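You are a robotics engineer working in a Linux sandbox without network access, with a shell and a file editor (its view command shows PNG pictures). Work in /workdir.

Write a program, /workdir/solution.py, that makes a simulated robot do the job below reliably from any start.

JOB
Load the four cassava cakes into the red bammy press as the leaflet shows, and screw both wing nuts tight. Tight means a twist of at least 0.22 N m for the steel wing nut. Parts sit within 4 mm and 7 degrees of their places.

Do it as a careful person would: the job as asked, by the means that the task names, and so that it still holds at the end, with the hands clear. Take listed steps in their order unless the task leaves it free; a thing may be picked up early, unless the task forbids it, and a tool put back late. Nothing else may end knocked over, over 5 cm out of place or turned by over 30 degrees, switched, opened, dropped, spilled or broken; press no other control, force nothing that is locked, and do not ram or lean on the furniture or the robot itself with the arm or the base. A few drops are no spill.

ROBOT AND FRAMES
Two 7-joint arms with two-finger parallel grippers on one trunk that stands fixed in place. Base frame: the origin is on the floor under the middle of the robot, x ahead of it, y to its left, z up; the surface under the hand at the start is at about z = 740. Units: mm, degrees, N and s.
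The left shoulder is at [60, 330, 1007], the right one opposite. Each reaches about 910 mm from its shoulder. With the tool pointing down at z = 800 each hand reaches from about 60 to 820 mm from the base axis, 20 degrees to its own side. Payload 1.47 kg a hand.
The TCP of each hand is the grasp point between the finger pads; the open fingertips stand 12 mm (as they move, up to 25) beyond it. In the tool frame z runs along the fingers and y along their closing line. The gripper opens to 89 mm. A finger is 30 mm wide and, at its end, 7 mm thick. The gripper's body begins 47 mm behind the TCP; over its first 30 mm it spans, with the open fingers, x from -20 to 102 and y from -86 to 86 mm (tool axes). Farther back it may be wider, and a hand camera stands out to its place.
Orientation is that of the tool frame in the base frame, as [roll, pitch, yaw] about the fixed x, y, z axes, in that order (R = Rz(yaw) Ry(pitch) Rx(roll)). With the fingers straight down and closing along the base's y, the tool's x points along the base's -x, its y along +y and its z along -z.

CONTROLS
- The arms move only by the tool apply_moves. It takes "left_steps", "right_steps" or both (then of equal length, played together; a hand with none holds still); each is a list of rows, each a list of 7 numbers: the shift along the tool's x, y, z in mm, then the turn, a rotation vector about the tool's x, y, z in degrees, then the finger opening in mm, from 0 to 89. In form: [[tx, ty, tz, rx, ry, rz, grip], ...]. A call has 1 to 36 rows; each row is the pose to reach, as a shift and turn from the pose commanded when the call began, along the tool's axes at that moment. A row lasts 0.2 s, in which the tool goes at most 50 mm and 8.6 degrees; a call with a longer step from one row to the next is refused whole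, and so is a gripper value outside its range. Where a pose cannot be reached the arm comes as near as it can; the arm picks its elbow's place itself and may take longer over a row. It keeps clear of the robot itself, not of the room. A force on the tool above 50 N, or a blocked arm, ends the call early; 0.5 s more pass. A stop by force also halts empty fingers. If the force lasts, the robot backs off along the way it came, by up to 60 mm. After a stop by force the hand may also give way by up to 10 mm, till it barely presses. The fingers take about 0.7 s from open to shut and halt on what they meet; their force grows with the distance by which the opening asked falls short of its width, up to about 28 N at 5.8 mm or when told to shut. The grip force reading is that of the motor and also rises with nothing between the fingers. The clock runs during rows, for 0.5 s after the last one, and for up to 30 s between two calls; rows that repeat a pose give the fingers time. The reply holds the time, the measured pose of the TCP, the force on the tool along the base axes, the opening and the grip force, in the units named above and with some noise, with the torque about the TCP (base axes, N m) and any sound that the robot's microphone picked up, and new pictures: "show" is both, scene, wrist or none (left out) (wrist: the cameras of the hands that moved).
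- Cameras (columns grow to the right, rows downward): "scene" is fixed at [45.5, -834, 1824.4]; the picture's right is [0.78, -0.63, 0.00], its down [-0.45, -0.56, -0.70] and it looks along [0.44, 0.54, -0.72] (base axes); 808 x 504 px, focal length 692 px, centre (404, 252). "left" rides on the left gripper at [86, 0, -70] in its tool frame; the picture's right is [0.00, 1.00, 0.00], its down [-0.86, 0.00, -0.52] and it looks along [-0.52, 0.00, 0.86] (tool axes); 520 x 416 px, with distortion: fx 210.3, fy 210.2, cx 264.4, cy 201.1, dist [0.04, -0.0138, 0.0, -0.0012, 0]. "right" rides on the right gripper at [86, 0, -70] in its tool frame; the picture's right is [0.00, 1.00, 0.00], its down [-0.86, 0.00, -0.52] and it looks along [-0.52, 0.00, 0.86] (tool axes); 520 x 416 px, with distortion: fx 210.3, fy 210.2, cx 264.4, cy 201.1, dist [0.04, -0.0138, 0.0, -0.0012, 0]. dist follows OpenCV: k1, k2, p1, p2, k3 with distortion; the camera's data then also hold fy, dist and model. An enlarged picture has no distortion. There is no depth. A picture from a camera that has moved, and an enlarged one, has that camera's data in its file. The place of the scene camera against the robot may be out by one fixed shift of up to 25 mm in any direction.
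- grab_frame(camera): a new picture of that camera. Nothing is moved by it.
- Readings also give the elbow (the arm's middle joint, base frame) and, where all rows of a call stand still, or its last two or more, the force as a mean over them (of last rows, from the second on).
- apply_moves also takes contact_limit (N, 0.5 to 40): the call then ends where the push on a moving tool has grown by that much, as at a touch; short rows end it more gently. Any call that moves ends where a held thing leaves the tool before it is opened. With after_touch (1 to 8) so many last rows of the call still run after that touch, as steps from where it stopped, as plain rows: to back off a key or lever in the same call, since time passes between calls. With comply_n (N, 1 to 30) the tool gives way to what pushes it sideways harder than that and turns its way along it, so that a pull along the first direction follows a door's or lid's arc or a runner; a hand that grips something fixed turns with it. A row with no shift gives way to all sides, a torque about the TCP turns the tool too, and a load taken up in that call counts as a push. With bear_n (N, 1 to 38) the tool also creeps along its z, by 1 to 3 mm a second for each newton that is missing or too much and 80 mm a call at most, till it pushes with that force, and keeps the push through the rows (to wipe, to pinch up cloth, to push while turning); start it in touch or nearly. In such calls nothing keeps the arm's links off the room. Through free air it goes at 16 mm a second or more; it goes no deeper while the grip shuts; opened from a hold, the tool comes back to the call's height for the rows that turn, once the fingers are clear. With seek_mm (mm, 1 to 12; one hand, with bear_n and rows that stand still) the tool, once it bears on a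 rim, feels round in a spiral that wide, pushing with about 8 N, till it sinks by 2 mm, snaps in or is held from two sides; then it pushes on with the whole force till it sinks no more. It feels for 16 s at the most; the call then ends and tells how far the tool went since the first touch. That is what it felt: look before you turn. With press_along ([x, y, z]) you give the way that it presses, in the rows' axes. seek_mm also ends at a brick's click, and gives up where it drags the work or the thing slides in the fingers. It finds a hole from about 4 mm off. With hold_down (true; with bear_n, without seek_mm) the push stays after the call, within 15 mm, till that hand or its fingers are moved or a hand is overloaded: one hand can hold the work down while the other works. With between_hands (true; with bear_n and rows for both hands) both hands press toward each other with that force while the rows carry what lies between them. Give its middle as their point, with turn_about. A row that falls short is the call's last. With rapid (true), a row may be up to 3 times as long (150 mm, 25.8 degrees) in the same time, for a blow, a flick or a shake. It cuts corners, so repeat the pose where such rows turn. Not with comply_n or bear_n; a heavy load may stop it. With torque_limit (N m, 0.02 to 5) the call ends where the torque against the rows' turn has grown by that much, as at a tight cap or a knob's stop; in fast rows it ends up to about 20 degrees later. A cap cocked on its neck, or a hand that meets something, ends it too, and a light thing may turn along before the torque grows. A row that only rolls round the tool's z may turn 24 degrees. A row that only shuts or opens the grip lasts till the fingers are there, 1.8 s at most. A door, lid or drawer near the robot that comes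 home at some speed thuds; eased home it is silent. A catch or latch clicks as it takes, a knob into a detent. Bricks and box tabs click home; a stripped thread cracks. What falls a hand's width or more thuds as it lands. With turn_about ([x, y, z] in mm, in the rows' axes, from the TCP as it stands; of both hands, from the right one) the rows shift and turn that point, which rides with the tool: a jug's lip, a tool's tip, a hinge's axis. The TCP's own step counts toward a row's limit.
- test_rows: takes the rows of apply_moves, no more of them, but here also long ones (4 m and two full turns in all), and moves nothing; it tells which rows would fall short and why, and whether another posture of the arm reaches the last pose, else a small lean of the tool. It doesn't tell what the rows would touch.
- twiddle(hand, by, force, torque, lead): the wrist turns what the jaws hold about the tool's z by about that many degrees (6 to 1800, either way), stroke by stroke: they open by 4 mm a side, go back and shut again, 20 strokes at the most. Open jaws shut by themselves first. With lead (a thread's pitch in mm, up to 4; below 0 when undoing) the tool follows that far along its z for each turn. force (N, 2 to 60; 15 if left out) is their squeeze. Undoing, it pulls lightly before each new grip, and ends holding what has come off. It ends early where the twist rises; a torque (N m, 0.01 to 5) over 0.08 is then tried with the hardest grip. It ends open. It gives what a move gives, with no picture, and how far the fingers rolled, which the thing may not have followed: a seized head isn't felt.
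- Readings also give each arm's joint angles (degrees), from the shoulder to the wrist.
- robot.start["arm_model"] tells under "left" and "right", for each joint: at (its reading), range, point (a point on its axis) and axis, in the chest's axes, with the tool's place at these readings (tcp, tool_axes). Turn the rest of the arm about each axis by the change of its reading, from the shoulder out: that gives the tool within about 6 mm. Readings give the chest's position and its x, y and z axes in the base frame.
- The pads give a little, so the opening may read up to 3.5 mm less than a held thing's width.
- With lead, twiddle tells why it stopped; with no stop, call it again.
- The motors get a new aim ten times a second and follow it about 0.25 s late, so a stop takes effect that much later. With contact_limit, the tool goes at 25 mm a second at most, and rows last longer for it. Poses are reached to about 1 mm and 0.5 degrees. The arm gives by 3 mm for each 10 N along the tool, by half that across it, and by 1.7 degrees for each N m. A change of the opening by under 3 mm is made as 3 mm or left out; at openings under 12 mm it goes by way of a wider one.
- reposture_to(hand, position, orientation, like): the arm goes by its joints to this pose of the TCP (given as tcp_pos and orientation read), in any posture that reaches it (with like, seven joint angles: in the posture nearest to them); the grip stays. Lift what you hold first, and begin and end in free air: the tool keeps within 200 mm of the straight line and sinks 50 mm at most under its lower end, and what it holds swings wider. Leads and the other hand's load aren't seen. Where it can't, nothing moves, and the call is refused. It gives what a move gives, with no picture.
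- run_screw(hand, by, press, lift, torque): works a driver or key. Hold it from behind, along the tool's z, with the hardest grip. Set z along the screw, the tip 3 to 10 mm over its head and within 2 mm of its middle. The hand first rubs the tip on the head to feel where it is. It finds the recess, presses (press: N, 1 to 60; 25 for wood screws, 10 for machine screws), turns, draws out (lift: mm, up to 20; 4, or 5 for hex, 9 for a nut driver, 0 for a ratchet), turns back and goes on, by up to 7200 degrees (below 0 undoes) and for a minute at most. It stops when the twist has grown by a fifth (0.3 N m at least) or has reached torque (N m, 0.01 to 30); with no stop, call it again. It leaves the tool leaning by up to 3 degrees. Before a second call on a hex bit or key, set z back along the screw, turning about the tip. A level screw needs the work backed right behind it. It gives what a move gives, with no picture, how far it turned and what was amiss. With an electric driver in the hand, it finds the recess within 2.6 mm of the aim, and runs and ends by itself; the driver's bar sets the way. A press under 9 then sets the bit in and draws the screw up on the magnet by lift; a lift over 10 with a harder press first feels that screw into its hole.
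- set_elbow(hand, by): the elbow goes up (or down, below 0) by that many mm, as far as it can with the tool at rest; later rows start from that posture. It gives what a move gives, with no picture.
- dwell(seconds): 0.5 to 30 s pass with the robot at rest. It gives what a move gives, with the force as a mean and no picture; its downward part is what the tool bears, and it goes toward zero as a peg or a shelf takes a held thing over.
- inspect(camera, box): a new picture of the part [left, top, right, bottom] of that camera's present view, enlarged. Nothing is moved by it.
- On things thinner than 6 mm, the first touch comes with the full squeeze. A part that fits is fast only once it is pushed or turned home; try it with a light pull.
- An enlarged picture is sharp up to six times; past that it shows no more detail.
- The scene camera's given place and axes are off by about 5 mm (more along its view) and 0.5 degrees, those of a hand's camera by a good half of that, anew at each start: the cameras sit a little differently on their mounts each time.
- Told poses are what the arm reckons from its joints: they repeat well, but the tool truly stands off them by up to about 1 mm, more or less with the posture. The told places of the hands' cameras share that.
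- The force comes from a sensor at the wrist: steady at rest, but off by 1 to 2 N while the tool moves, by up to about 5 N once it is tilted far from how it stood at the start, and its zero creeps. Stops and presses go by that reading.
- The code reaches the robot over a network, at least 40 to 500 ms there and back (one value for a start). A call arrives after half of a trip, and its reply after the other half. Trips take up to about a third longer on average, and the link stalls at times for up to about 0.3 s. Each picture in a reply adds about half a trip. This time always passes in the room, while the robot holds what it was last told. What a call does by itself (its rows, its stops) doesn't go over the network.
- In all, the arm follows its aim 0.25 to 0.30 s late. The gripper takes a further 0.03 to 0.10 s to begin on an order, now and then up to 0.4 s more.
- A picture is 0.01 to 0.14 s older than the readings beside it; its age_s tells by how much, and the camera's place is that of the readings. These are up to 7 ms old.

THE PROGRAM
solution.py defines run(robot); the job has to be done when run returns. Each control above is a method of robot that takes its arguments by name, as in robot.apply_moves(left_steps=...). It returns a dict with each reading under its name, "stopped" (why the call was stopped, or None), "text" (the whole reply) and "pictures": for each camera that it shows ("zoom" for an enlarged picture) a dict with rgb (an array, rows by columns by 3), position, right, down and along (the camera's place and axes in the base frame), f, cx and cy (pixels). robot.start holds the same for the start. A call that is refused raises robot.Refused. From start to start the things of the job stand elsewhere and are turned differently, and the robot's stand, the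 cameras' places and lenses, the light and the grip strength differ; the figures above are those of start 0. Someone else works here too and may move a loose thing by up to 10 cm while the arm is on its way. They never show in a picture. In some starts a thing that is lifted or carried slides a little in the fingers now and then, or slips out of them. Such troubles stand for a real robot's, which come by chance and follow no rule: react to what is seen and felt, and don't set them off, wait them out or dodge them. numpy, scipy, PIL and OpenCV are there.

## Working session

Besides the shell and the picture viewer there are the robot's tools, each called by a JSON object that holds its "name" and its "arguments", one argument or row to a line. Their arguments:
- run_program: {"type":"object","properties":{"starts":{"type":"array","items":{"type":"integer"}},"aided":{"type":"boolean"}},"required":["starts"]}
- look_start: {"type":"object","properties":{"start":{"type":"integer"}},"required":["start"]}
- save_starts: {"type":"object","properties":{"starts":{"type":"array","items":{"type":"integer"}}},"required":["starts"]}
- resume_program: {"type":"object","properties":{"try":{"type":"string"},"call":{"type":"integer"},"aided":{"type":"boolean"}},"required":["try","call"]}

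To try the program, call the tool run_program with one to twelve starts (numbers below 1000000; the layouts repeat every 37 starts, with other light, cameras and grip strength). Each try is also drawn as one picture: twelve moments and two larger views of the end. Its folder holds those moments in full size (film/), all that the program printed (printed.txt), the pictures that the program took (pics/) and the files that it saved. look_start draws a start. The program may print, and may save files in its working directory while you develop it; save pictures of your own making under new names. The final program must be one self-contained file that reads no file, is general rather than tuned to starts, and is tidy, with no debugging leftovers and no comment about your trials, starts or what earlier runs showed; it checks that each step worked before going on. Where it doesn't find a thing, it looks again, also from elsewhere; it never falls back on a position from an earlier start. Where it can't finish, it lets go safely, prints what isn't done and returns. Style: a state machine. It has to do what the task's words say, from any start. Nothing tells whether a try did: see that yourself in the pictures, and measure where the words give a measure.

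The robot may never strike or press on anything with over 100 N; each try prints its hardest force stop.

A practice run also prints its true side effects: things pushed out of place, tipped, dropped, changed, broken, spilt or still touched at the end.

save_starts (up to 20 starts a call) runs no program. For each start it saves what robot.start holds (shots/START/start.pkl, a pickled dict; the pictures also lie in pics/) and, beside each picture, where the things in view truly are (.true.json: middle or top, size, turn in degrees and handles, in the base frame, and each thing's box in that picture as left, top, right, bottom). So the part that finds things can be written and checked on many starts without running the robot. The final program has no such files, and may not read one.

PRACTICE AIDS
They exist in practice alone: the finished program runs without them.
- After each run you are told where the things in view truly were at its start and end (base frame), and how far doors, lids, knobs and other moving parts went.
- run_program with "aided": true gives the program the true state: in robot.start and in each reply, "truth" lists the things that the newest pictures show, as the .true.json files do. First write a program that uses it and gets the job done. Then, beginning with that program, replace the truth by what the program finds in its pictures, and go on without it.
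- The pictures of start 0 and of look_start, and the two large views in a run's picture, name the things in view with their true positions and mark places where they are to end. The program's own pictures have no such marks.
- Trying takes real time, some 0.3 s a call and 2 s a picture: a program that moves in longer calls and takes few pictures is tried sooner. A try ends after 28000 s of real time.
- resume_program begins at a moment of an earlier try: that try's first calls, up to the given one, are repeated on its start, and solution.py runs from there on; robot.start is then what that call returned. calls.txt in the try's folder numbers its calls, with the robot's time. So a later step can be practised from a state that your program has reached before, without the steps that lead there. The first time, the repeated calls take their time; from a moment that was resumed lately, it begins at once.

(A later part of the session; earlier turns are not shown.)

View /workdir/view/sc0.png

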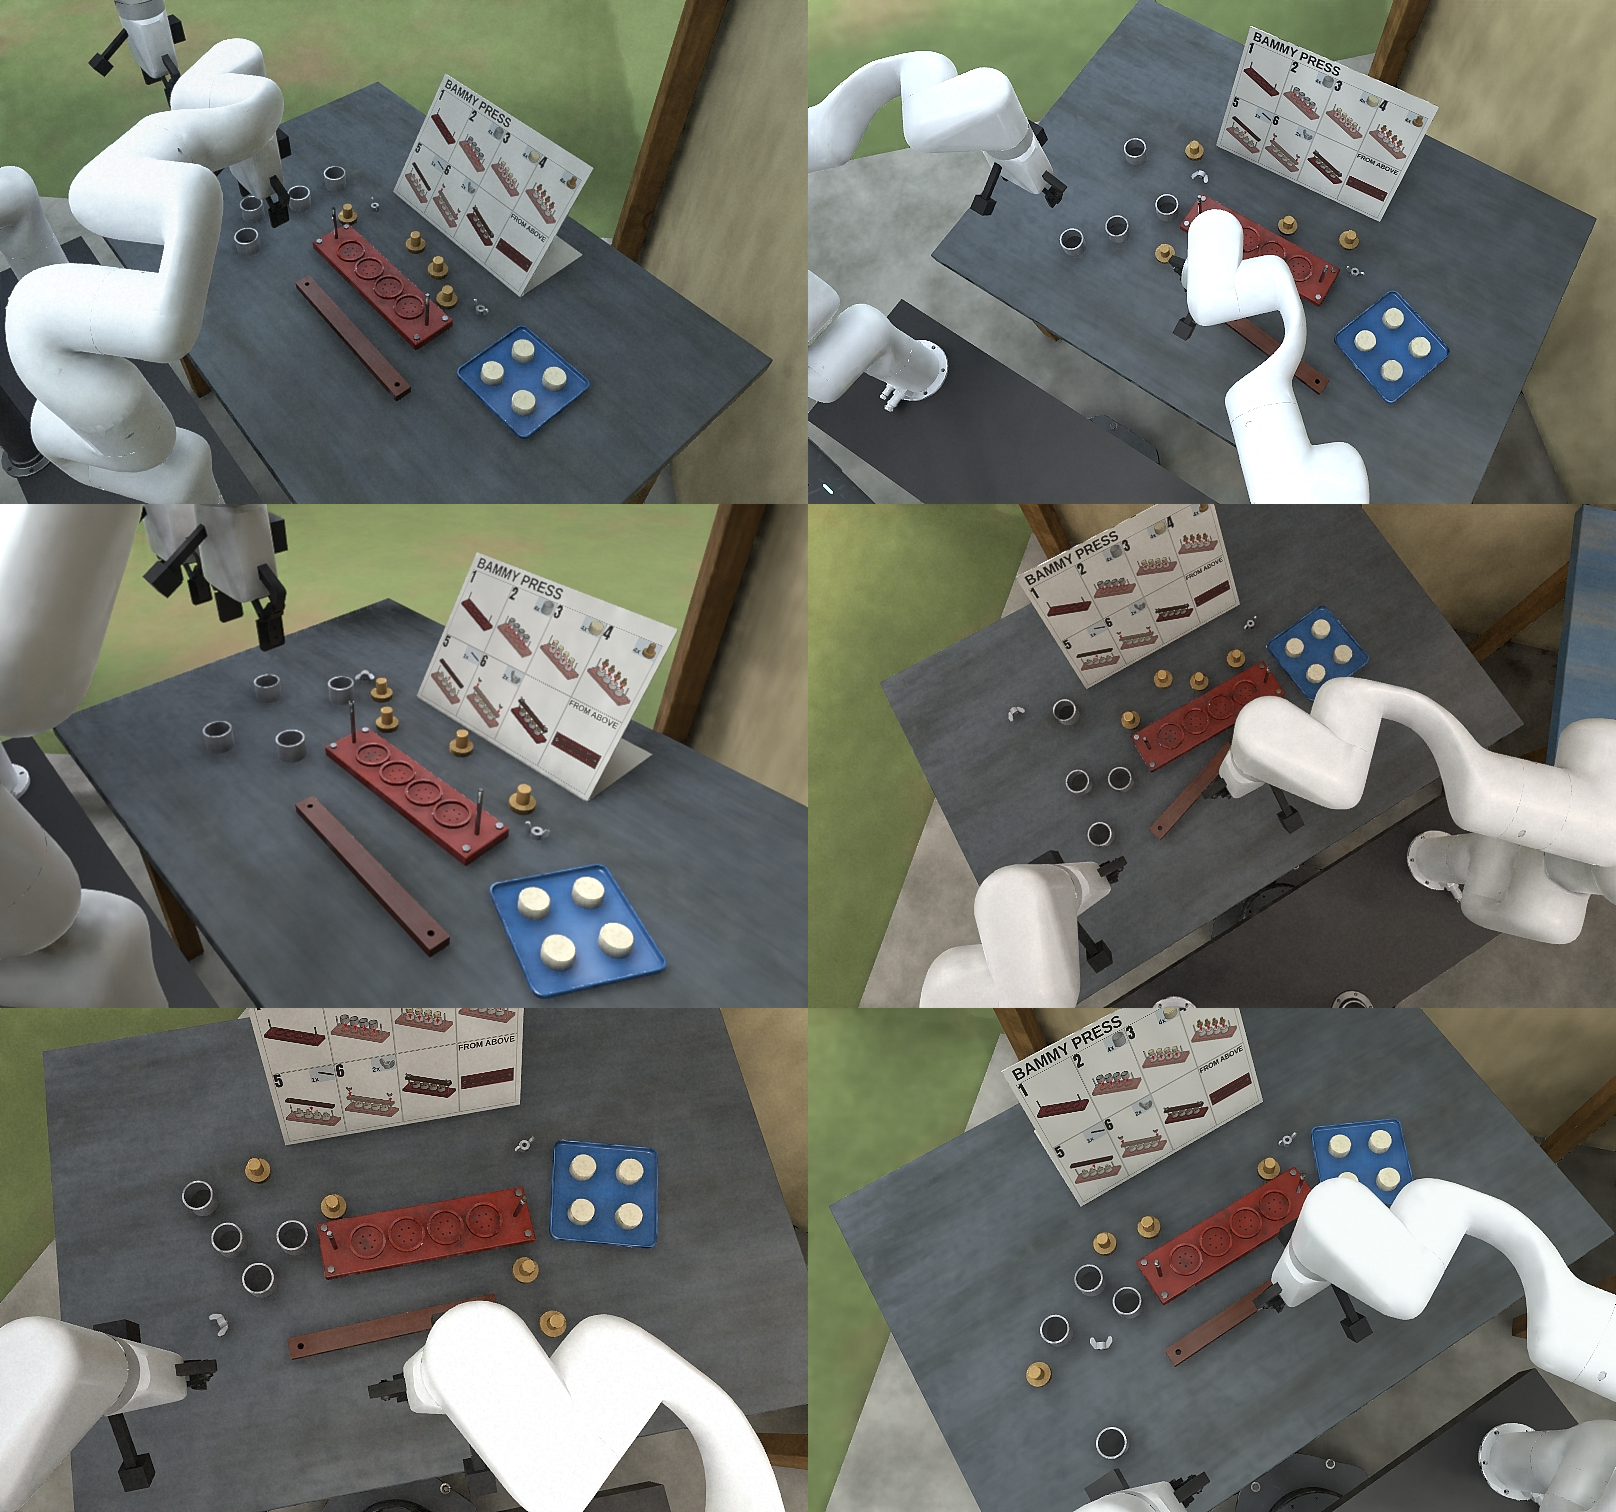

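View /workdir/view/sc1.png

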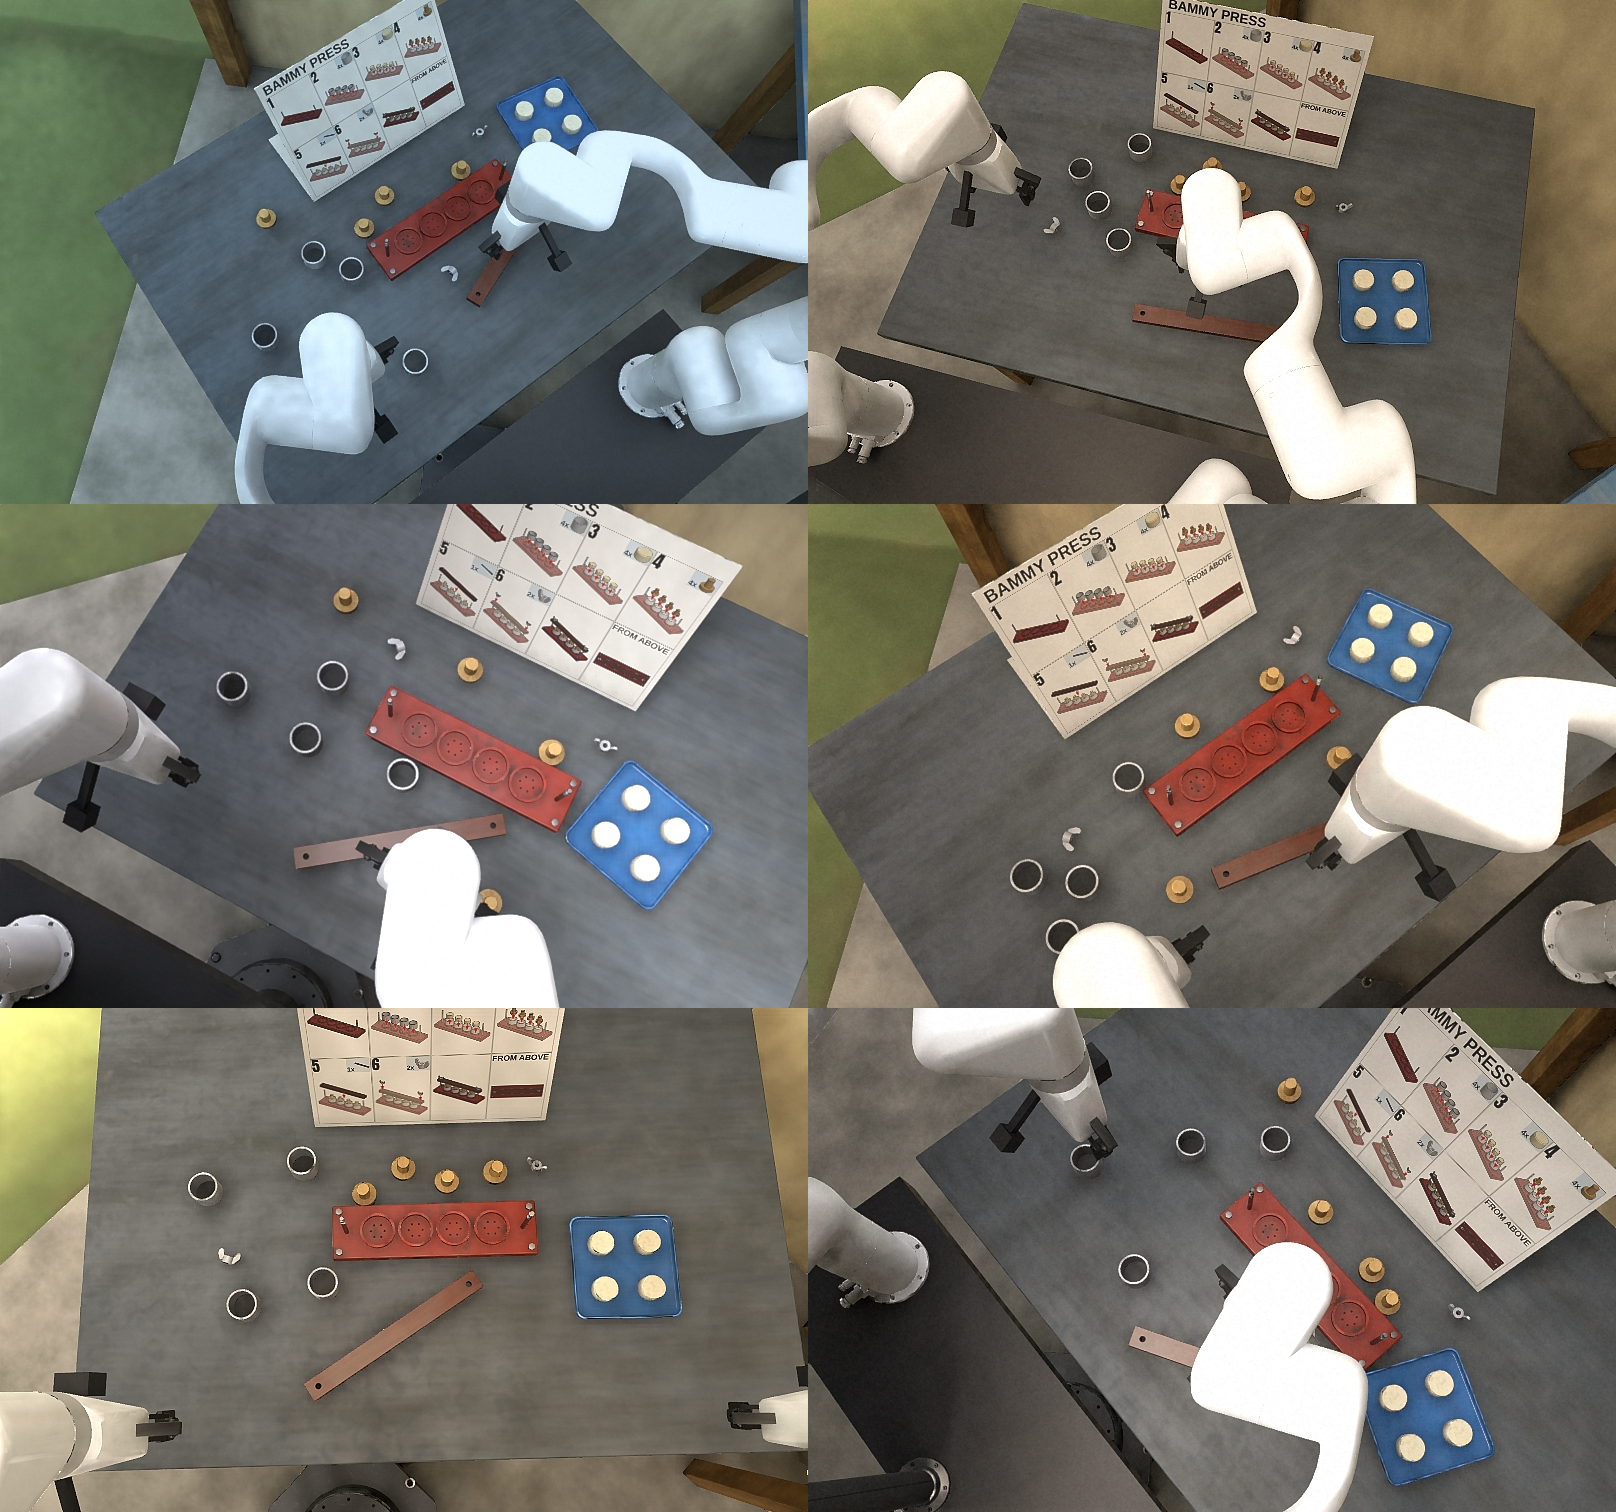

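View /workdir/view/sc2.png

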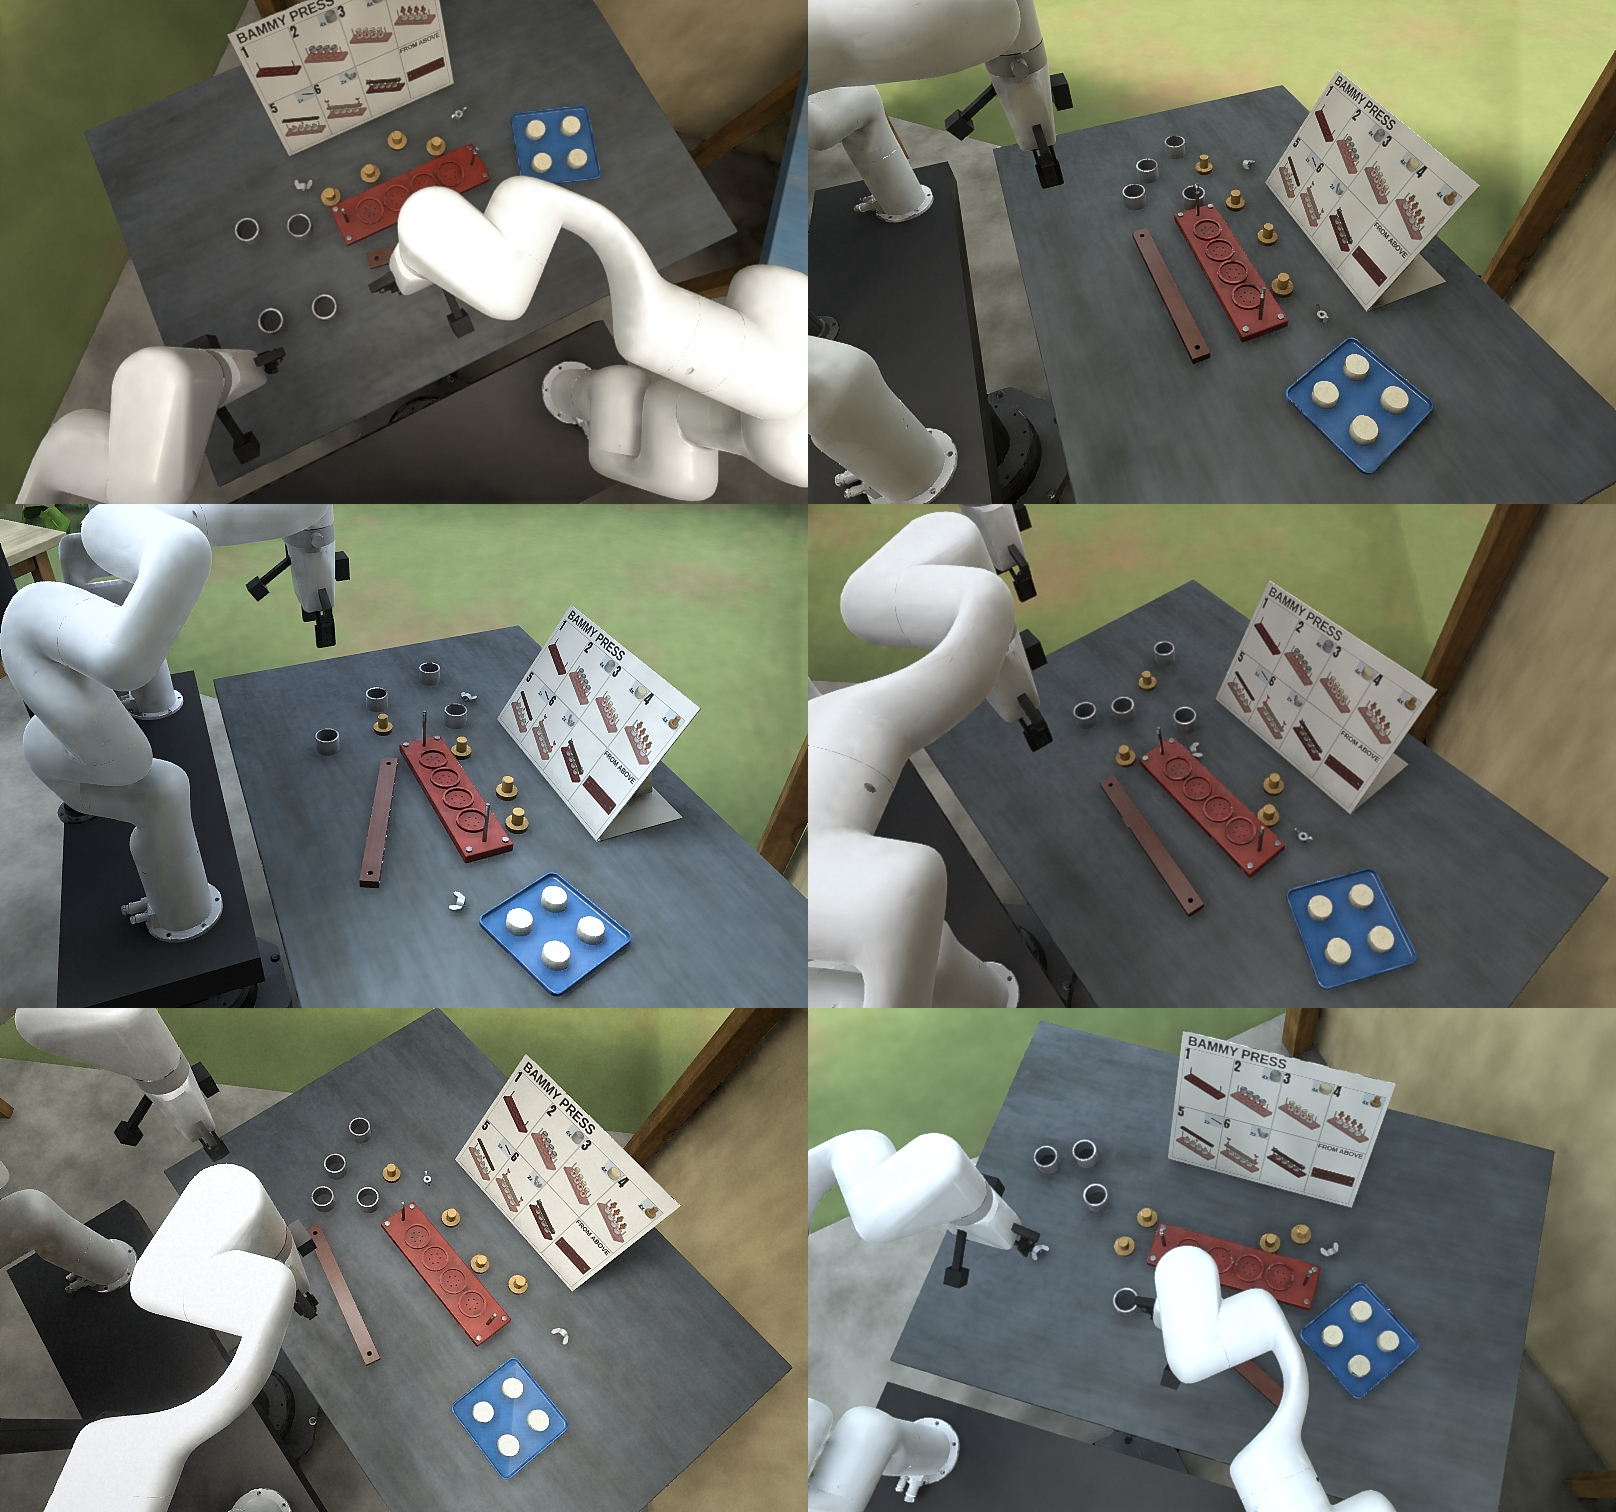

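```bash
cd /workdir; cat > tmp_a.py <<'EOF'
import pickle, numpy as np, json
import collections
allp=collections.defaultdict(list)
for s in range(20):
    T={}
    for c in ('scene','left','right'):
        for t in json.load(open(f'shots/{s}/pics/000_{c}.true.json'))['things']:
            T[(t['name'],tuple(t['centre']))]=t
    print(s,len(T),[ (t['centre'],t['size'],t['yaw'],t['tilt'],t['foot_top_z']) for t in T.values() if 'nut' in t['name']], [ (t['centre'],t['yaw']) for t in T.values() if 'bar' in t['name']])
    for t in T.values(): allp[t['name']].append(t['centre']+t['size']+[t['tilt']])
for k,v in allp.items():
    v=np.array(v); print(k,len(v),v.min(0),v.max(0))
EOF
python3 tmp_a.py
```

```text
0 15 [([728.0, 122.0, 751.0], [40.0, 18.0, 23.0], -105.0, 0, [740.0, 763.0]), ([708.0, -256.0, 751.0], [40.0, 18.0, 23.0], -90.0, 0, [740.0, 763.0])] [([467.0, -141.0, 749.0], -91.0)]
1 15 [([750.0, 64.0, 749.0], [40.0, 18.0, 23.0], -83.0, 90, [740.0, 758.0]), ([725.0, -348.0, 751.0], [40.0, 18.0, 23.0], -85.0, 0, [740.0, 763.0])] [([487.0, -240.0, 749.0], 83.0)]
2 15 [([759.0, 192.0, 749.0], [40.0, 18.0, 23.0], -41.0, 90, [740.0, 758.0]), ([674.0, -346.0, 751.0], [40.0, 18.0, 23.0], -72.0, 0, [740.0, 763.0])] [([429.0, -227.0, 749.0], 86.0)]
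3 15 [([826.0, 305.0, 749.0], [40.0, 18.0, 23.0], -84.0, 90, [740.0, 758.0]), ([737.0, -274.0, 751.0], [40.0, 18.0, 23.0], -75.0, 0, [740.0, 763.0])] [([473.0, 5.0, 749.0], -72.0)]
4 15 [([539.0, 183.0, 749.0], [40.0, 18.0, 23.0], -160.0, 90, [740.0, 758.0]), ([752.0, -376.0, 751.0], [40.0, 18.0, 23.0], -67.0, 0, [740.0, 763.0])] [([482.0, -95.0, 749.0], -88.0)]
5 15 [([616.0, 166.0, 749.0], [40.0, 18.0, 23.0], 62.0, 90, [740.0, 758.0]), ([767.0, -341.0, 751.0], [40.0, 18.0, 23.0], -91.0, 0, [740.0, 763.0])] [([531.0, -95.0, 749.0], -88.0)]
6 15 [([486.0, -147.0, 749.0], [40.0, 18.0, 23.0], -169.0, 90, [740.0, 758.0]), ([717.0, -405.0, 751.0], [40.0, 18.0, 23.0], -93.0, 0, [740.0, 763.0])] [([467.0, -306.0, 749.0], 111.0)]
7 15 [([510.0, 136.0, 749.0], [40.0, 18.0, 23.0], 161.0, 90, [740.0, 758.0]), ([704.0, -451.0, 751.0], [40.0, 18.0, 23.0], -69.0, 0, [740.0, 763.0])] [([385.0, -256.0, 749.0], 95.0)]
8 15 [([778.0, 58.0, 749.0], [40.0, 18.0, 23.0], -128.0, 90, [740.0, 758.0]), ([786.0, -329.0, 751.0], [40.0, 18.0, 23.0], -89.0, 0, [740.0, 763.0])] [([486.0, -99.0, 749.0], -53.0)]
9 15 [([683.0, 210.0, 749.0], [40.0, 18.0, 23.0], -55.0, 90, [740.0, 758.0]), ([749.0, -318.0, 749.0], [40.0, 18.0, 23.0], 107.0, 90, [740.0, 758.0])] [([441.0, -100.0, 749.0], 74.0)]
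10 16 [([628.0, 148.0, 749.0], [40.0, 18.0, 23.0], 72.0, 90, [740.0, 758.0]), ([778.0, -400.0, 751.0], [40.0, 18.0, 23.0], -123.0, 0, [740.0, 763.0])] [([484.0, -138.0, 749.0], -57.0)]
11 16 [([514.0, -105.0, 749.0], [40.0, 18.0, 23.0], -6.0, 90, [740.0, 758.0]), ([740.0, -351.0, 751.0], [40.0, 18.0, 23.0], -80.0, 0, [740.0, 763.0])] [([388.0, -177.0, 749.0], -59.0)]
12 15 [([717.0, -4.0, 749.0], [40.0, 18.0, 23.0], 65.0, 90, [740.0, 758.0]), ([718.0, -396.0, 751.0], [40.0, 18.0, 23.0], -82.0, 0, [740.0, 763.0])] [([465.0, -233.0, 749.0], -100.0)]
13 15 [([854.0, 146.0, 749.0], [40.0, 18.0, 23.0], 38.0, 90, [740.0, 758.0]), ([779.0, -326.0, 751.0], [40.0, 18.0, 23.0], -90.0, 0, [740.0, 763.0])] [([532.0, -153.0, 749.0], -89.0)]
14 15 [([768.0, 100.0, 749.0], [40.0, 18.0, 23.0], 128.0, 90, [740.0, 758.0]), ([495.0, -471.0, 749.0], [40.0, 18.0, 23.0], -128.0, 90, [740.0, 758.0])] [([439.0, -228.0, 749.0], 65.0)]
15 15 [([659.0, -163.0, 749.0], [40.0, 18.0, 23.0], 64.0, 90, [740.0, 758.0]), ([683.0, -467.0, 751.0], [40.0, 18.0, 23.0], -77.0, 0, [740.0, 763.0])] [([447.0, -274.0, 749.0], -96.0)]
16 15 [([776.0, 64.0, 751.0], [40.0, 18.0, 23.0], -115.0, 0, [740.0, 763.0]), ([778.0, -409.0, 749.0], [40.0, 18.0, 23.0], -83.0, 90, [740.0, 758.0])] [([451.0, -42.0, 749.0], -101.0)]
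17 15 [([507.0, 264.0, 749.0], [40.0, 18.0, 23.0], -31.0, 90, [740.0, 758.0]), ([685.0, -329.0, 749.0], [40.0, 18.0, 23.0], 128.0, 90, [740.0, 758.0])] [([412.0, -185.0, 749.0], -116.0)]
18 15 [([489.0, -67.0, 749.0], [40.0, 18.0, 23.0], -31.0, 90, [740.0, 758.0]), ([734.0, -418.0, 751.0], [40.0, 18.0, 23.0], -61.0, 0, [740.0, 763.0])] [([406.0, -250.0, 749.0], -87.0)]
19 15 [([762.0, 174.0, 749.0], [40.0, 18.0, 23.0], -82.0, 90, [740.0, 758.0]), ([723.0, -251.0, 749.0], [40.0, 18.0, 23.0], 140.0, 90, [740.0, 758.0])] [([528.0, -106.0, 749.0], -90.0)]
press ring 80 [372. -87. 758.  51.  51.  36.   0.] [792. 321. 758.  51.  51.  36.   0.]
cassava cake 80 [ 459. -695.  755.   42.   42.   22.    0.] [ 795. -328.  755.   42.   42.   22.    0.]
wooden plunger 80 [ 435. -390.  760.   43.   43.   40.    0.] [821. 286. 760.  43.  43.  40.   0.]
press bar 20 [ 385. -306.  749.  344.   34.   18.    0.] [532.   5. 749. 344.  34.  18.   0.]
steel wing nut 40 [ 486. -471.  749.   40.   18.   23.    0.] [854. 305. 751.  40.  18.  23.  90.]
blue enamel tray 2 [ 579. -540.  746.  180.  180.   12.    0.] [ 591. -433.  746.  180.  180.   12.    0.]
```

```bash
cd /workdir; mkdir -p dev
cat > dev/base.py <<'EOF'
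import numpy as np, pickle, time
from scipy.spatial.transform import Rotation as Rot
def pose(r, hand):
    return np.array(r[hand+'_tcp_pos'],float), Rot.from_euler('xyz', r[hand+'_orientation'], degrees=True).as_matrix()
def tool_R(yaw=0., tilt=0.):
    # yaw: heading of the tool's -x; tilt>0: fingers lean toward the heading
    return Rot.from_euler('z',yaw,degrees=True).as_matrix()@Rot.from_euler('y',-tilt,degrees=True).as_matrix()@np.diag([-1.,1,-1])
def ext(w): return 12+np.sqrt(55**2-(w/2-9.035)**2)-42.04
class D:
    def __init__(s, robot):
        s.robot=robot; s.r=dict(robot.start); s.grip={h:min(89,round(s.r.get(h+'_opening',89))) for h in ('left','right')}; s.n=0
    def upd(s,r):
        s.r.update(r); s.last=r; return r
    def pose(s,h): return pose(s.r,h)
    def rows(s,h,p,R,step=45,rstep=8,grip=None,hold=0):
        p0,R0=s.pose(h)
        if R is None: R=R0
        d=R0.T@(np.array(p,float)-p0); rv=Rot.from_matrix(R0.T@R).as_rotvec(degrees=True)
        n=max(1,int(np.ceil(max(np.linalg.norm(d)/step,np.linalg.norm(rv)/rstep))))
        if grip is not None: s.grip[h]=grip
        rows=[list(map(float,np.r_[d*k/n,rv*k/n,s.grip[h]])) for k in range(1,n+1)]
        return rows+[rows[-1]]*hold
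    def move(s,h,p,R=None,step=45,rstep=8,grip=None,hold=0,**kw):
        rows=s.rows(h,p,R,step,rstep,grip,hold)
        while len(rows)>36:
            s.upd(s.robot.apply_moves(**{h+'_steps':rows[:36]},**kw))
            if s.last['stopped']: return s.last
            rows=s.rows(h,p,R,step,rstep,grip,hold)
        return s.upd(s.robot.apply_moves(**{h+'_steps':rows},**kw))
    def setgrip(s,h,g,n=1):
        s.grip[h]=g
        return s.upd(s.robot.apply_moves(**{h+'_steps':[[0,0,0,0,0,0,g]]*n}))
    def say(s,h,tag=''):
        r=s.r
        print(tag,'t',r['clock'],r[h+'_tcp_pos'],r[h+'_orientation'],'F',r[h+'_force'],'T',r[h+'_torque'],'op',r[h+'_opening'],'gf',r[h+'_gripper_force'],'q',r[h+'_joint angles'],'stop',s.last.get('stopped'))
    def shot(s,cam,box=None):
        r=s.robot.grab_frame(camera=cam) if box is None else s.robot.inspect(camera=cam,box=[int(v) for v in box])
        pic=r['pictures'][cam if box is None else 'zoom']
        return pic
    def campose(s,h):
        p,R=s.pose(h)
        return p+R@[86,0,-70], R@np.array([[0,1,0],[-.8562,0,-.5166],[-.5166,0,.8562]]).T
    def zoom_at(s,h,P,half):
        c,Rc=s.campose(h); q=Rc.T@(np.array(P)-c); x=q[:2]/q[2]; r2=x@x
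        u=x*(1+.04*r2-.0138*r2*r2)*210.3+[264.4,201.1]
        return s.shot(h,[max(0,u[0]-half*1.25),max(0,u[1]-half),min(520,u[0]+half*1.25),min(416,u[1]+half)])
EOF
cat > solution.py <<'EOF'
import sys,os,time
print(os.getcwd(), os.listdir('.'))
sys.path.insert(0,'/workdir/dev')
from base import *
def run(robot):
    d=D(robot); t0=time.time()
    T=robot.start['truth']
    h='right'
    nut=[t for t in T if 'nut' in t['name']]
    print(nut)
    r=d.move(h,[514,-105,860],tool_R(0)); print(r['text']); print(r.keys()); print(time.time()-t0)
    p=d.shot(h); print({k:v for k,v in p.items() if k!='rgb'}); print(time.time()-t0)
    r=d.move(h,[514,-105,810],tool_R(0)); d.say(h)
    p=d.shot(h)
    p=d.zoom_at(h,[514,-105,749],35); print({k:v for k,v in p.items() if k!='rgb'}); print(time.time()-t0)
    r=d.move(h,[514,-105,900],tool_R(0)); d.say(h)
    r=d.move(h,[620,-120,920],tool_R(0)); d.say(h)
    d.shot(h)
    d.shot(h,[160,120,360,280])
    d.shot(h,[0,0,520,416])
    d.shot('scene')
    rows=d.rows(h,[850,-100,900],tool_R(0))
    r=robot.test_rows(right_steps=rows); print(r)
    r=d.move(h,[700,-351,900],tool_R(0)); d.say(h)
    r=d.move(h,[730,-351,810],tool_R(0)); d.say(h)
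    p=d.zoom_at(h,[740,-351,749],35)
    r=d.move(h,[700,-351,900],tool_R(0)); d.say(h)
    r=d.move(h,[600,-200,900],tool_R(60)); d.say(h)
    r=d.move(h,[600,-200,900],tool_R(-60)); d.say(h)
    r=d.move(h,[600,-200,900],tool_R(-120)); d.say(h)
    d.shot('scene')
    print(time.time()-t0)
EOF
```

```text
(no output)
```

{"name": "run_program", "arguments": {
  "starts": [11],
  "aided": true
}}

```text
start 11: the program ran to its end; ended at 26 s after 20 calls; force stops 0; side effects: none; picture: runs/003_start11/film.png
truly, at the start (base frame, mm): press ring middle [431.0, 262.0, 758.0], turned 8.0 degrees; cassava cake middle [558.0, -381.0, 755.0], turned -114.0 degrees; wooden plunger middle [799.0, 136.0, 760.0], turned 165.0 degrees; press ring middle [591.0, 166.0, 758.0], turned 109.0 degrees; cassava cake middle [526.0, -454.0, 755.0], turned -114.0 degrees; wooden plunger middle [685.0, -72.0, 760.0], turned -90.0 degrees; press ring middle [372.0, 52.0, 758.0], turned -40.0 degrees; cassava cake middle [632.0, -413.0, 755.0], turned -114.0 degrees; wooden plunger middle [681.0, -204.0, 760.0], turned -52.0 degrees; press ring middle [707.0, 74.0, 758.0], turned -95.0 degrees; cassava cake middle [599.0, -486.0, 755.0], turned -114.0 degrees; wooden plunger middle [663.0, -262.0, 760.0], turned -70.0 degrees; press bar middle [388.0, -177.0, 749.0], turned -59.0 degrees; steel wing nut middle [514.0, -105.0, 749.0], turned -6.0 degrees; steel wing nut middle [740.0, -351.0, 751.0], turned -80.0 degrees; blue enamel tray middle [579.0, -433.0, 746.0], turned -114.0 degrees
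truly, at the end (base frame, mm): press ring middle [431.0, 262.0, 758.0], turned 8.0 degrees; cassava cake middle [558.0, -381.0, 755.0], turned -114.0 degrees; wooden plunger middle [799.0, 136.0, 760.0], turned 165.0 degrees; press ring middle [591.0, 166.0, 758.0], turned 109.0 degrees; cassava cake middle [526.0, -454.0, 755.0], turned -114.0 degrees; wooden plunger middle [685.0, -72.0, 760.0], turned -90.0 degrees; press ring middle [372.0, 52.0, 758.0], turned -40.0 degrees; cassava cake middle [632.0, -413.0, 755.0], turned -114.0 degrees; wooden plunger middle [681.0, -204.0, 760.0], turned -52.0 degrees; press ring middle [707.0, 74.0, 758.0], turned -95.0 degrees; cassava cake middle [599.0, -486.0, 755.0], turned -114.0 degrees; wooden plunger middle [663.0, -262.0, 760.0], turned -70.0 degrees; press bar middle [388.0, -177.0, 749.0], turned -59.0 degrees; steel wing nut middle [514.0, -105.0, 749.0], turned -6.0 degrees; steel wing nut middle [740.0, -351.0, 751.0], turned -80.0 degrees; blue enamel tray middle [579.0, -433.0, 746.0], turned -114.0 degrees
'foot_top_z': [740.0, 780.0]}, {'name': 'press ring', 'centre': [372.0, 52.0, 758.0], 'size': [51.0, 51.0, 36.0], 'yaw': -40.0, 'tilt': 0, 'foot_top_z': [740.0, 776.0]}, {'name': 'cassava cake', 'centre': [632.0, -413.0, 755.0], 'size': [42.0, 42.0, 22.0], 'yaw': -114.0, 'tilt': 0, 'foot_top_z': [744.0, 766.0]}, {'name': 'wooden plunger', 'centre': [681.0, -204.0, 760.0], 'size': [43.0, 43.0, 40.0], 'yaw': -52.0, 'tilt': 0, 'foot_top_z': [740.0, 780.0]}, {'name': 'press ring', 'centre': [707.0, 74.0, 758.0], 'size': [51.0, 51.0, 36.0], 'yaw': -95.0, 'tilt': 0, 'foot_top_z': [740.0, 776.0]}, {'name': 'cassava cake', 'centre': [599.0, -486.0, 755.0], 'size': [42.0, 42.0, 22.0], 'yaw': -114.0, 'tilt': 0,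 'foot_top_z': [744.0, 766.0]}, {'name': 'wooden plunger', 'centre': [663.0, -262.0, 760.0], 'size': [43.0, 43.0, 40.0], 'yaw': -70.0, 'tilt': 0, 'foot_top_z': [740.0, 780.0]}, {'name': 'press bar', 'centre': [388.0, -177.0, 749.0], 'size': [344.0, 34.0, 18.0], 'yaw': -59.0, 'tilt': 0, 'foot_top_z': [740.0, 758.0]}, {'name': 'steel wing nut', 'centre': [514.0, -105.0, 749.0], 'size': [40.0, 18.0, 23.0], 'yaw': -6.0, 'tilt': 90, 'foot_top_z': [740.0, 758.0]}, {'name': 'steel wing nut', 'centre': [740.0, -351.0, 751.0], 'size': [40.0, 18.0, 23.0], 'yaw': -80.0, 'tilt': 0, 'foot_top_z': [740.0, 763.0]}, {'name': 'leaflet', 'centre': [894.0, -140.0, 873.0], 'size': [420.0, 193.0, 265.0], 'yaw': -91.0, 'tilt': 0, 'foot_top_z': [740.0, 1005.0]}], 'pictures': {}}
 t 12.1 [699.4, -352.2, 900.1] [-180.0, 0.1, 179.9] F [0.3, -0.6, 0.0] T [0.07, 0.04, 0.0] op 88.8 gf 0.0 q [-14.4, 38.2, 18.0, 75.9, -11.9, 67.7, -175.4] stop None
 t 14.2 [730.6, -350.7, 810.6] [179.9, 0.0, 180.0] F [-0.2, 0.2, 0.3] T [-0.02, -0.03, -0.01] op 88.8 gf 0.0 q [-12.1, 51.1, 16.4, 68.8, -14.2, 62.1, -174.8] stop None
 t 16.1 [698.6, -350.7, 898.0] [179.8, -0.2, -180.0] F [-0.3, -0.1, -0.7] T [0.01, -0.02, 0.01] op 88.8 gf 0.1 q [-14.8, 38.3, 18.7, 76.1, -12.2, 67.7, -175.2] stop None
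 t 18.4 [625.0, -237.5, 901.3] [-179.7, 0.1, -134.8] F [0.1, -0.4, -0.3] T [0.09, 0.02, -0.01] op 88.8 gf 0.0 q [-42.1, 90.4, 111.1, 92.1, -89.9, 111.0, -175.3] stop None
 t 22.8 [599.2, -198.4, 898.5] [-179.9, 0.0, 120.2] F [0.1, -0.1, -0.1] T [0.03, 0.02, 0.0] op 88.8 gf 0.0 q [-40.9, 89.7, 109.9, 96.5, -87.3, 109.8, -64.2] stop None
 t 25.2 [600.6, -200.1, 899.6] [-179.9, 0.0, 59.7] F [0.1, -0.1, -0.1] T [0.03, 0.0, 0.0] op 88.8 gf 0.1 q [-41.0, 89.4, 109.8, 96.2, -87.1, 109.7, -4.0] stop None
19.85182023048401
```

```bash
cd /workdir; cut -c1-600 runs/003_start11/printed.txt | grep -v "^dict_keys" | head -60; ls runs/003_start11/pics; cat runs/003_start11/calls.txt | cut -c1-150
```

```text
/workdir/runs/003_start11 ['.link', 'solution.py', 'printed.txt', 'pics']
[{'name': 'steel wing nut', 'centre': [514.0, -105.0, 749.0], 'size': [40.0, 18.0, 23.0], 'yaw': -6.0, 'tilt': 90, 'foot_top_z': [740.0, 758.0]}, {'name': 'steel wing nut', 'centre': [740.0, -351.0, 751.0], 'size': [40.0, 18.0, 23.0], 'yaw': -80.0, 'tilt': 0, 'foot_top_z': [740.0, 763.0]}]
clock: 2.0
left_tcp_pos: [425.3, 182.9, 1041.7]
left_orientation: [-180.0, 0.0, 180.0]
left_force: [0.1, -0.1, 0.0]
left_torque: [0.01, 0.01, 0.01]
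left_opening: 88.8
left_gripper_force: 0.0
left_joint angles: [72.7, -23.6, -42.4, 121.1, -16.1, 77.3, -143.6]
left_elbow: [70.0, 419.1, 1291.0]
right_tcp_pos: [514.2, -104.9, 859.2]
right_orientation: [-179.9, -0.1, -179.9]
right_force: [-0.3, 0.1, 0.2]
right_torque: [0.0, -0.05, 0.01]
right_opening: 88.8
right_gripper_force: 0.0
right_joint angles: [62.7, 18.4, -38.6, 116.9, 15.0, 49.6, -164.4]
right_elbow: [149.1, -228.0, 1272.1]
right joints allow a turn about the tool's z of: [360.0, -10.0]
chest position: [0.1, -0.0, 1007.1]
chest axes: [[1.0, 0.0001, 0.0], [-0.0001, 1.0, 0.0], [0.0, 0.0, 1.0]]
1.2271296977996826
{'position': array([ 427.5, -105.2,  930. ]), 'right': array([-2.e-04,  1.e+00,  4.e-04]), 'down': array([ 0.8552, -0.    ,  0.5184]), 'along': array([ 5.184e-01,  4.000e-04, -8.552e-01]), 'f': 210.3, 'cx': 264.4, 'cy': 201.1, 'fy': 210.2, 'dist': array([ 0.04  , -0.0138,  0.    , -0.0012,  0.    ]), 'model': 'radial', 'age_s': 0.021}
2.0076451301574707
 t 3.8 [514.2, -105.4, 810.5] [-180.0, 0.0, 180.0] F [-0.2, 0.2, 0.1] T [-0.02, -0.03, 0.0] op 88.8 gf 0.1 q [61.8, 24.4, -37.1, 118.7, 21.2, 43.4, -168.6] stop None
{'position': array([ 427.2, -105.4,  881.2]), 'right': array([-1.e-04,  1.e+00,  8.e-04]), 'down': array([ 8.548e-01, -4.000e-04,  5.189e-01]), 'along': array([ 5.189e-01,  8.000e-04, -8.548e-01]), 'f': 1254.2, 'cx': 259.2, 'cy': 167.3, 'age_s': 0.023}
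4.262960433959961
 t 6.1 [512.4, -105.2, 900.0] [-180.0, 0.1, 180.0] F [-0.1, -0.1, 0.1] T [0.04, -0.01, 0.02] op 88.8 gf 0.1 q [64.3, 13.9, -40.3, 115.1, 10.9, 54.7, -161.5] stop None
 t 7.6 [621.1, -119.8, 920.5] [-180.0, -0.1, -179.9] F [-0.4, 0.4, -0.1] T [-0.03, -0.07, 0.01] op 88.8 gf 0.2 q [50.4, 32.8, -39.1, 87.3, 21.7, 67.8, -172.7] stop None
{'stopped': None, 'text': 'right hand would fall short: row 4, 5, 6 (row 4: the arm is stretched; short by 41.0 mm and 0.0 degrees; no clear posture reaches the last pose from here)', 'right hand would fall short': 'row 4, 5, 6 (row 4: the arm is stretched; short by 41.0 mm and 0.0 degrees; no clear posture reaches the last pose from here)', 'truth': [{'name': 'press ring', 'centre': [431.0, 262.0, 758.0], 'size': [51.0, 51.0, 36.0], 'yaw': 8.0, 'tilt': 0, 'foot_top_z': [740.0, 776.0]}, {'name': 'cassava cake', 'centre': [558.0, -381.0, 755.0], 'size': [42.0, 42.0, 22.0], 'yaw': -114.0, 'tilt'
 t 12.1 [699.4, -352.2, 900.1] [-180.0, 0.1, 179.9] F [0.3, -0.6, 0.0] T [0.07, 0.04, 0.0] op 88.8 gf 0.0 q [-14.4, 38.2, 18.0, 75.9, -11.9, 67.7, -175.4] stop None
 t 14.2 [730.6, -350.7, 810.6] [179.9, 0.0, 180.0] F [-0.2, 0.2, 0.3] T [-0.02, -0.03, -0.01] op 88.8 gf 0.0 q [-12.1, 51.1, 16.4, 68.8, -14.2, 62.1, -174.8] stop None
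 t 16.1 [698.6, -350.7, 898.0] [179.8, -0.2, -180.0] F [-0.3, -0.1, -0.7] T [0.01, -0.02, 0.01] op 88.8 gf 0.1 q [-14.8, 38.3, 18.7, 76.1, -12.2, 67.7, -175.2] stop None
 t 18.4 [625.0, -237.5, 901.3] [-179.7, 0.1, -134.8] F [0.1, -0.4, -0.3] T [0.09, 0.02, -0.01] op 88.8 gf 0.0 q [-42.1, 90.4, 111.1, 92.1, -89.9, 111.0, -175.3] stop None
 t 22.8 [599.2, -198.4, 898.5] [-179.9, 0.0, 120.2] F [0.1, -0.1, -0.1] T [0.03, 0.02, 0.0] op 88.8 gf 0.0 q [-40.9, 89.7, 109.9, 96.5, -87.3, 109.8, -64.2] stop None
 t 25.2 [600.6, -200.1, 899.6] [-179.9, 0.0, 59.7] F [0.1, -0.1, -0.1] T [0.03, 0.0, 0.0] op 88.8 gf 0.1 q [-41.0, 89.4, 109.8, 96.2, -87.1, 109.7, -4.0] stop None
19.85182023048401
000_left.json
000_left.png
000_right.json
000_right.png
000_scene.json
000_scene.png
002_right.json
002_right.png
004_right.json
004_right.png
005_zoom.json
005_zoom.png
009_right.json
009_right.png
010_zoom.json
010_zoom.png
011_zoom.json
011_zoom.png
012_scene.json
012_scene.png
016_zoom.json
016_zoom.png
023_scene.json
023_scene.png
1 2.0 s apply_moves
2 2.4 s grab_frame
3 3.8 s apply_moves
4 4.1 s grab_frame
5 4.6 s inspect
6 6.1 s apply_moves
7 7.6 s apply_moves
8 8.0 s grab_frame
9 8.4 s inspect
10 8.9 s inspect
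11 9.4 s grab_frame
12 9.9 s test_rows
13 12.1 s apply_moves
14 14.2 s apply_moves
15 14.6 s inspect
16 16.1 s apply_moves
17 18.4 s apply_moves
18 22.8 s apply_moves
19 25.2 s apply_moves
20 25.5 s grab_frame
```

```bash
cd /workdir; cat > dev/mont.py <<'EOF'
import sys
from PIL import Image
import numpy as np
def mont(files,out,cols=3,w=None):
    ims=[Image.open(f).convert('RGB') if isinstance(f,str) else Image.fromarray(f) for f in files]
    if w: ims=[i.resize((w,int(i.height*w/i.width)),Image.LANCZOS) for i in ims]
    W=max(i.width for i in ims);H=max(i.height for i in ims)
    rows=(len(ims)+cols-1)//cols
    M=Image.new('RGB',(W*min(cols,len(ims)),H*rows))
    for k,i in enumerate(ims): M.paste(i,((k%cols)*W,(k//cols)*H))
    M.save(out)
if __name__=='__main__':
    mont(sys.argv[4:],sys.argv[1],int(sys.argv[2]),int(sys.argv[3]))
EOF
cd runs/003_start11/pics; python3 ../../../dev/mont.py /workdir/view/a.png 3 0 004_right.png 005_zoom.png 009_right.png 010_zoom.png 011_zoom.png 016_zoom.png;  python3 ../../../dev/mont.py /workdir/view/b.png 2 0 012_scene.png 023_scene.png; cat 011_zoom.json
```

```text
{"position": [534.2, -119.8, 990.7], "right": [0.0001, 1.0, 0.0007], "down": [0.8548, -0.0005, 0.5191], "along": [0.5191, 0.0005, -0.8548], "f": 213.1, "cx": 263.2, "cy": 201.2, "age_s": 0.036}
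```

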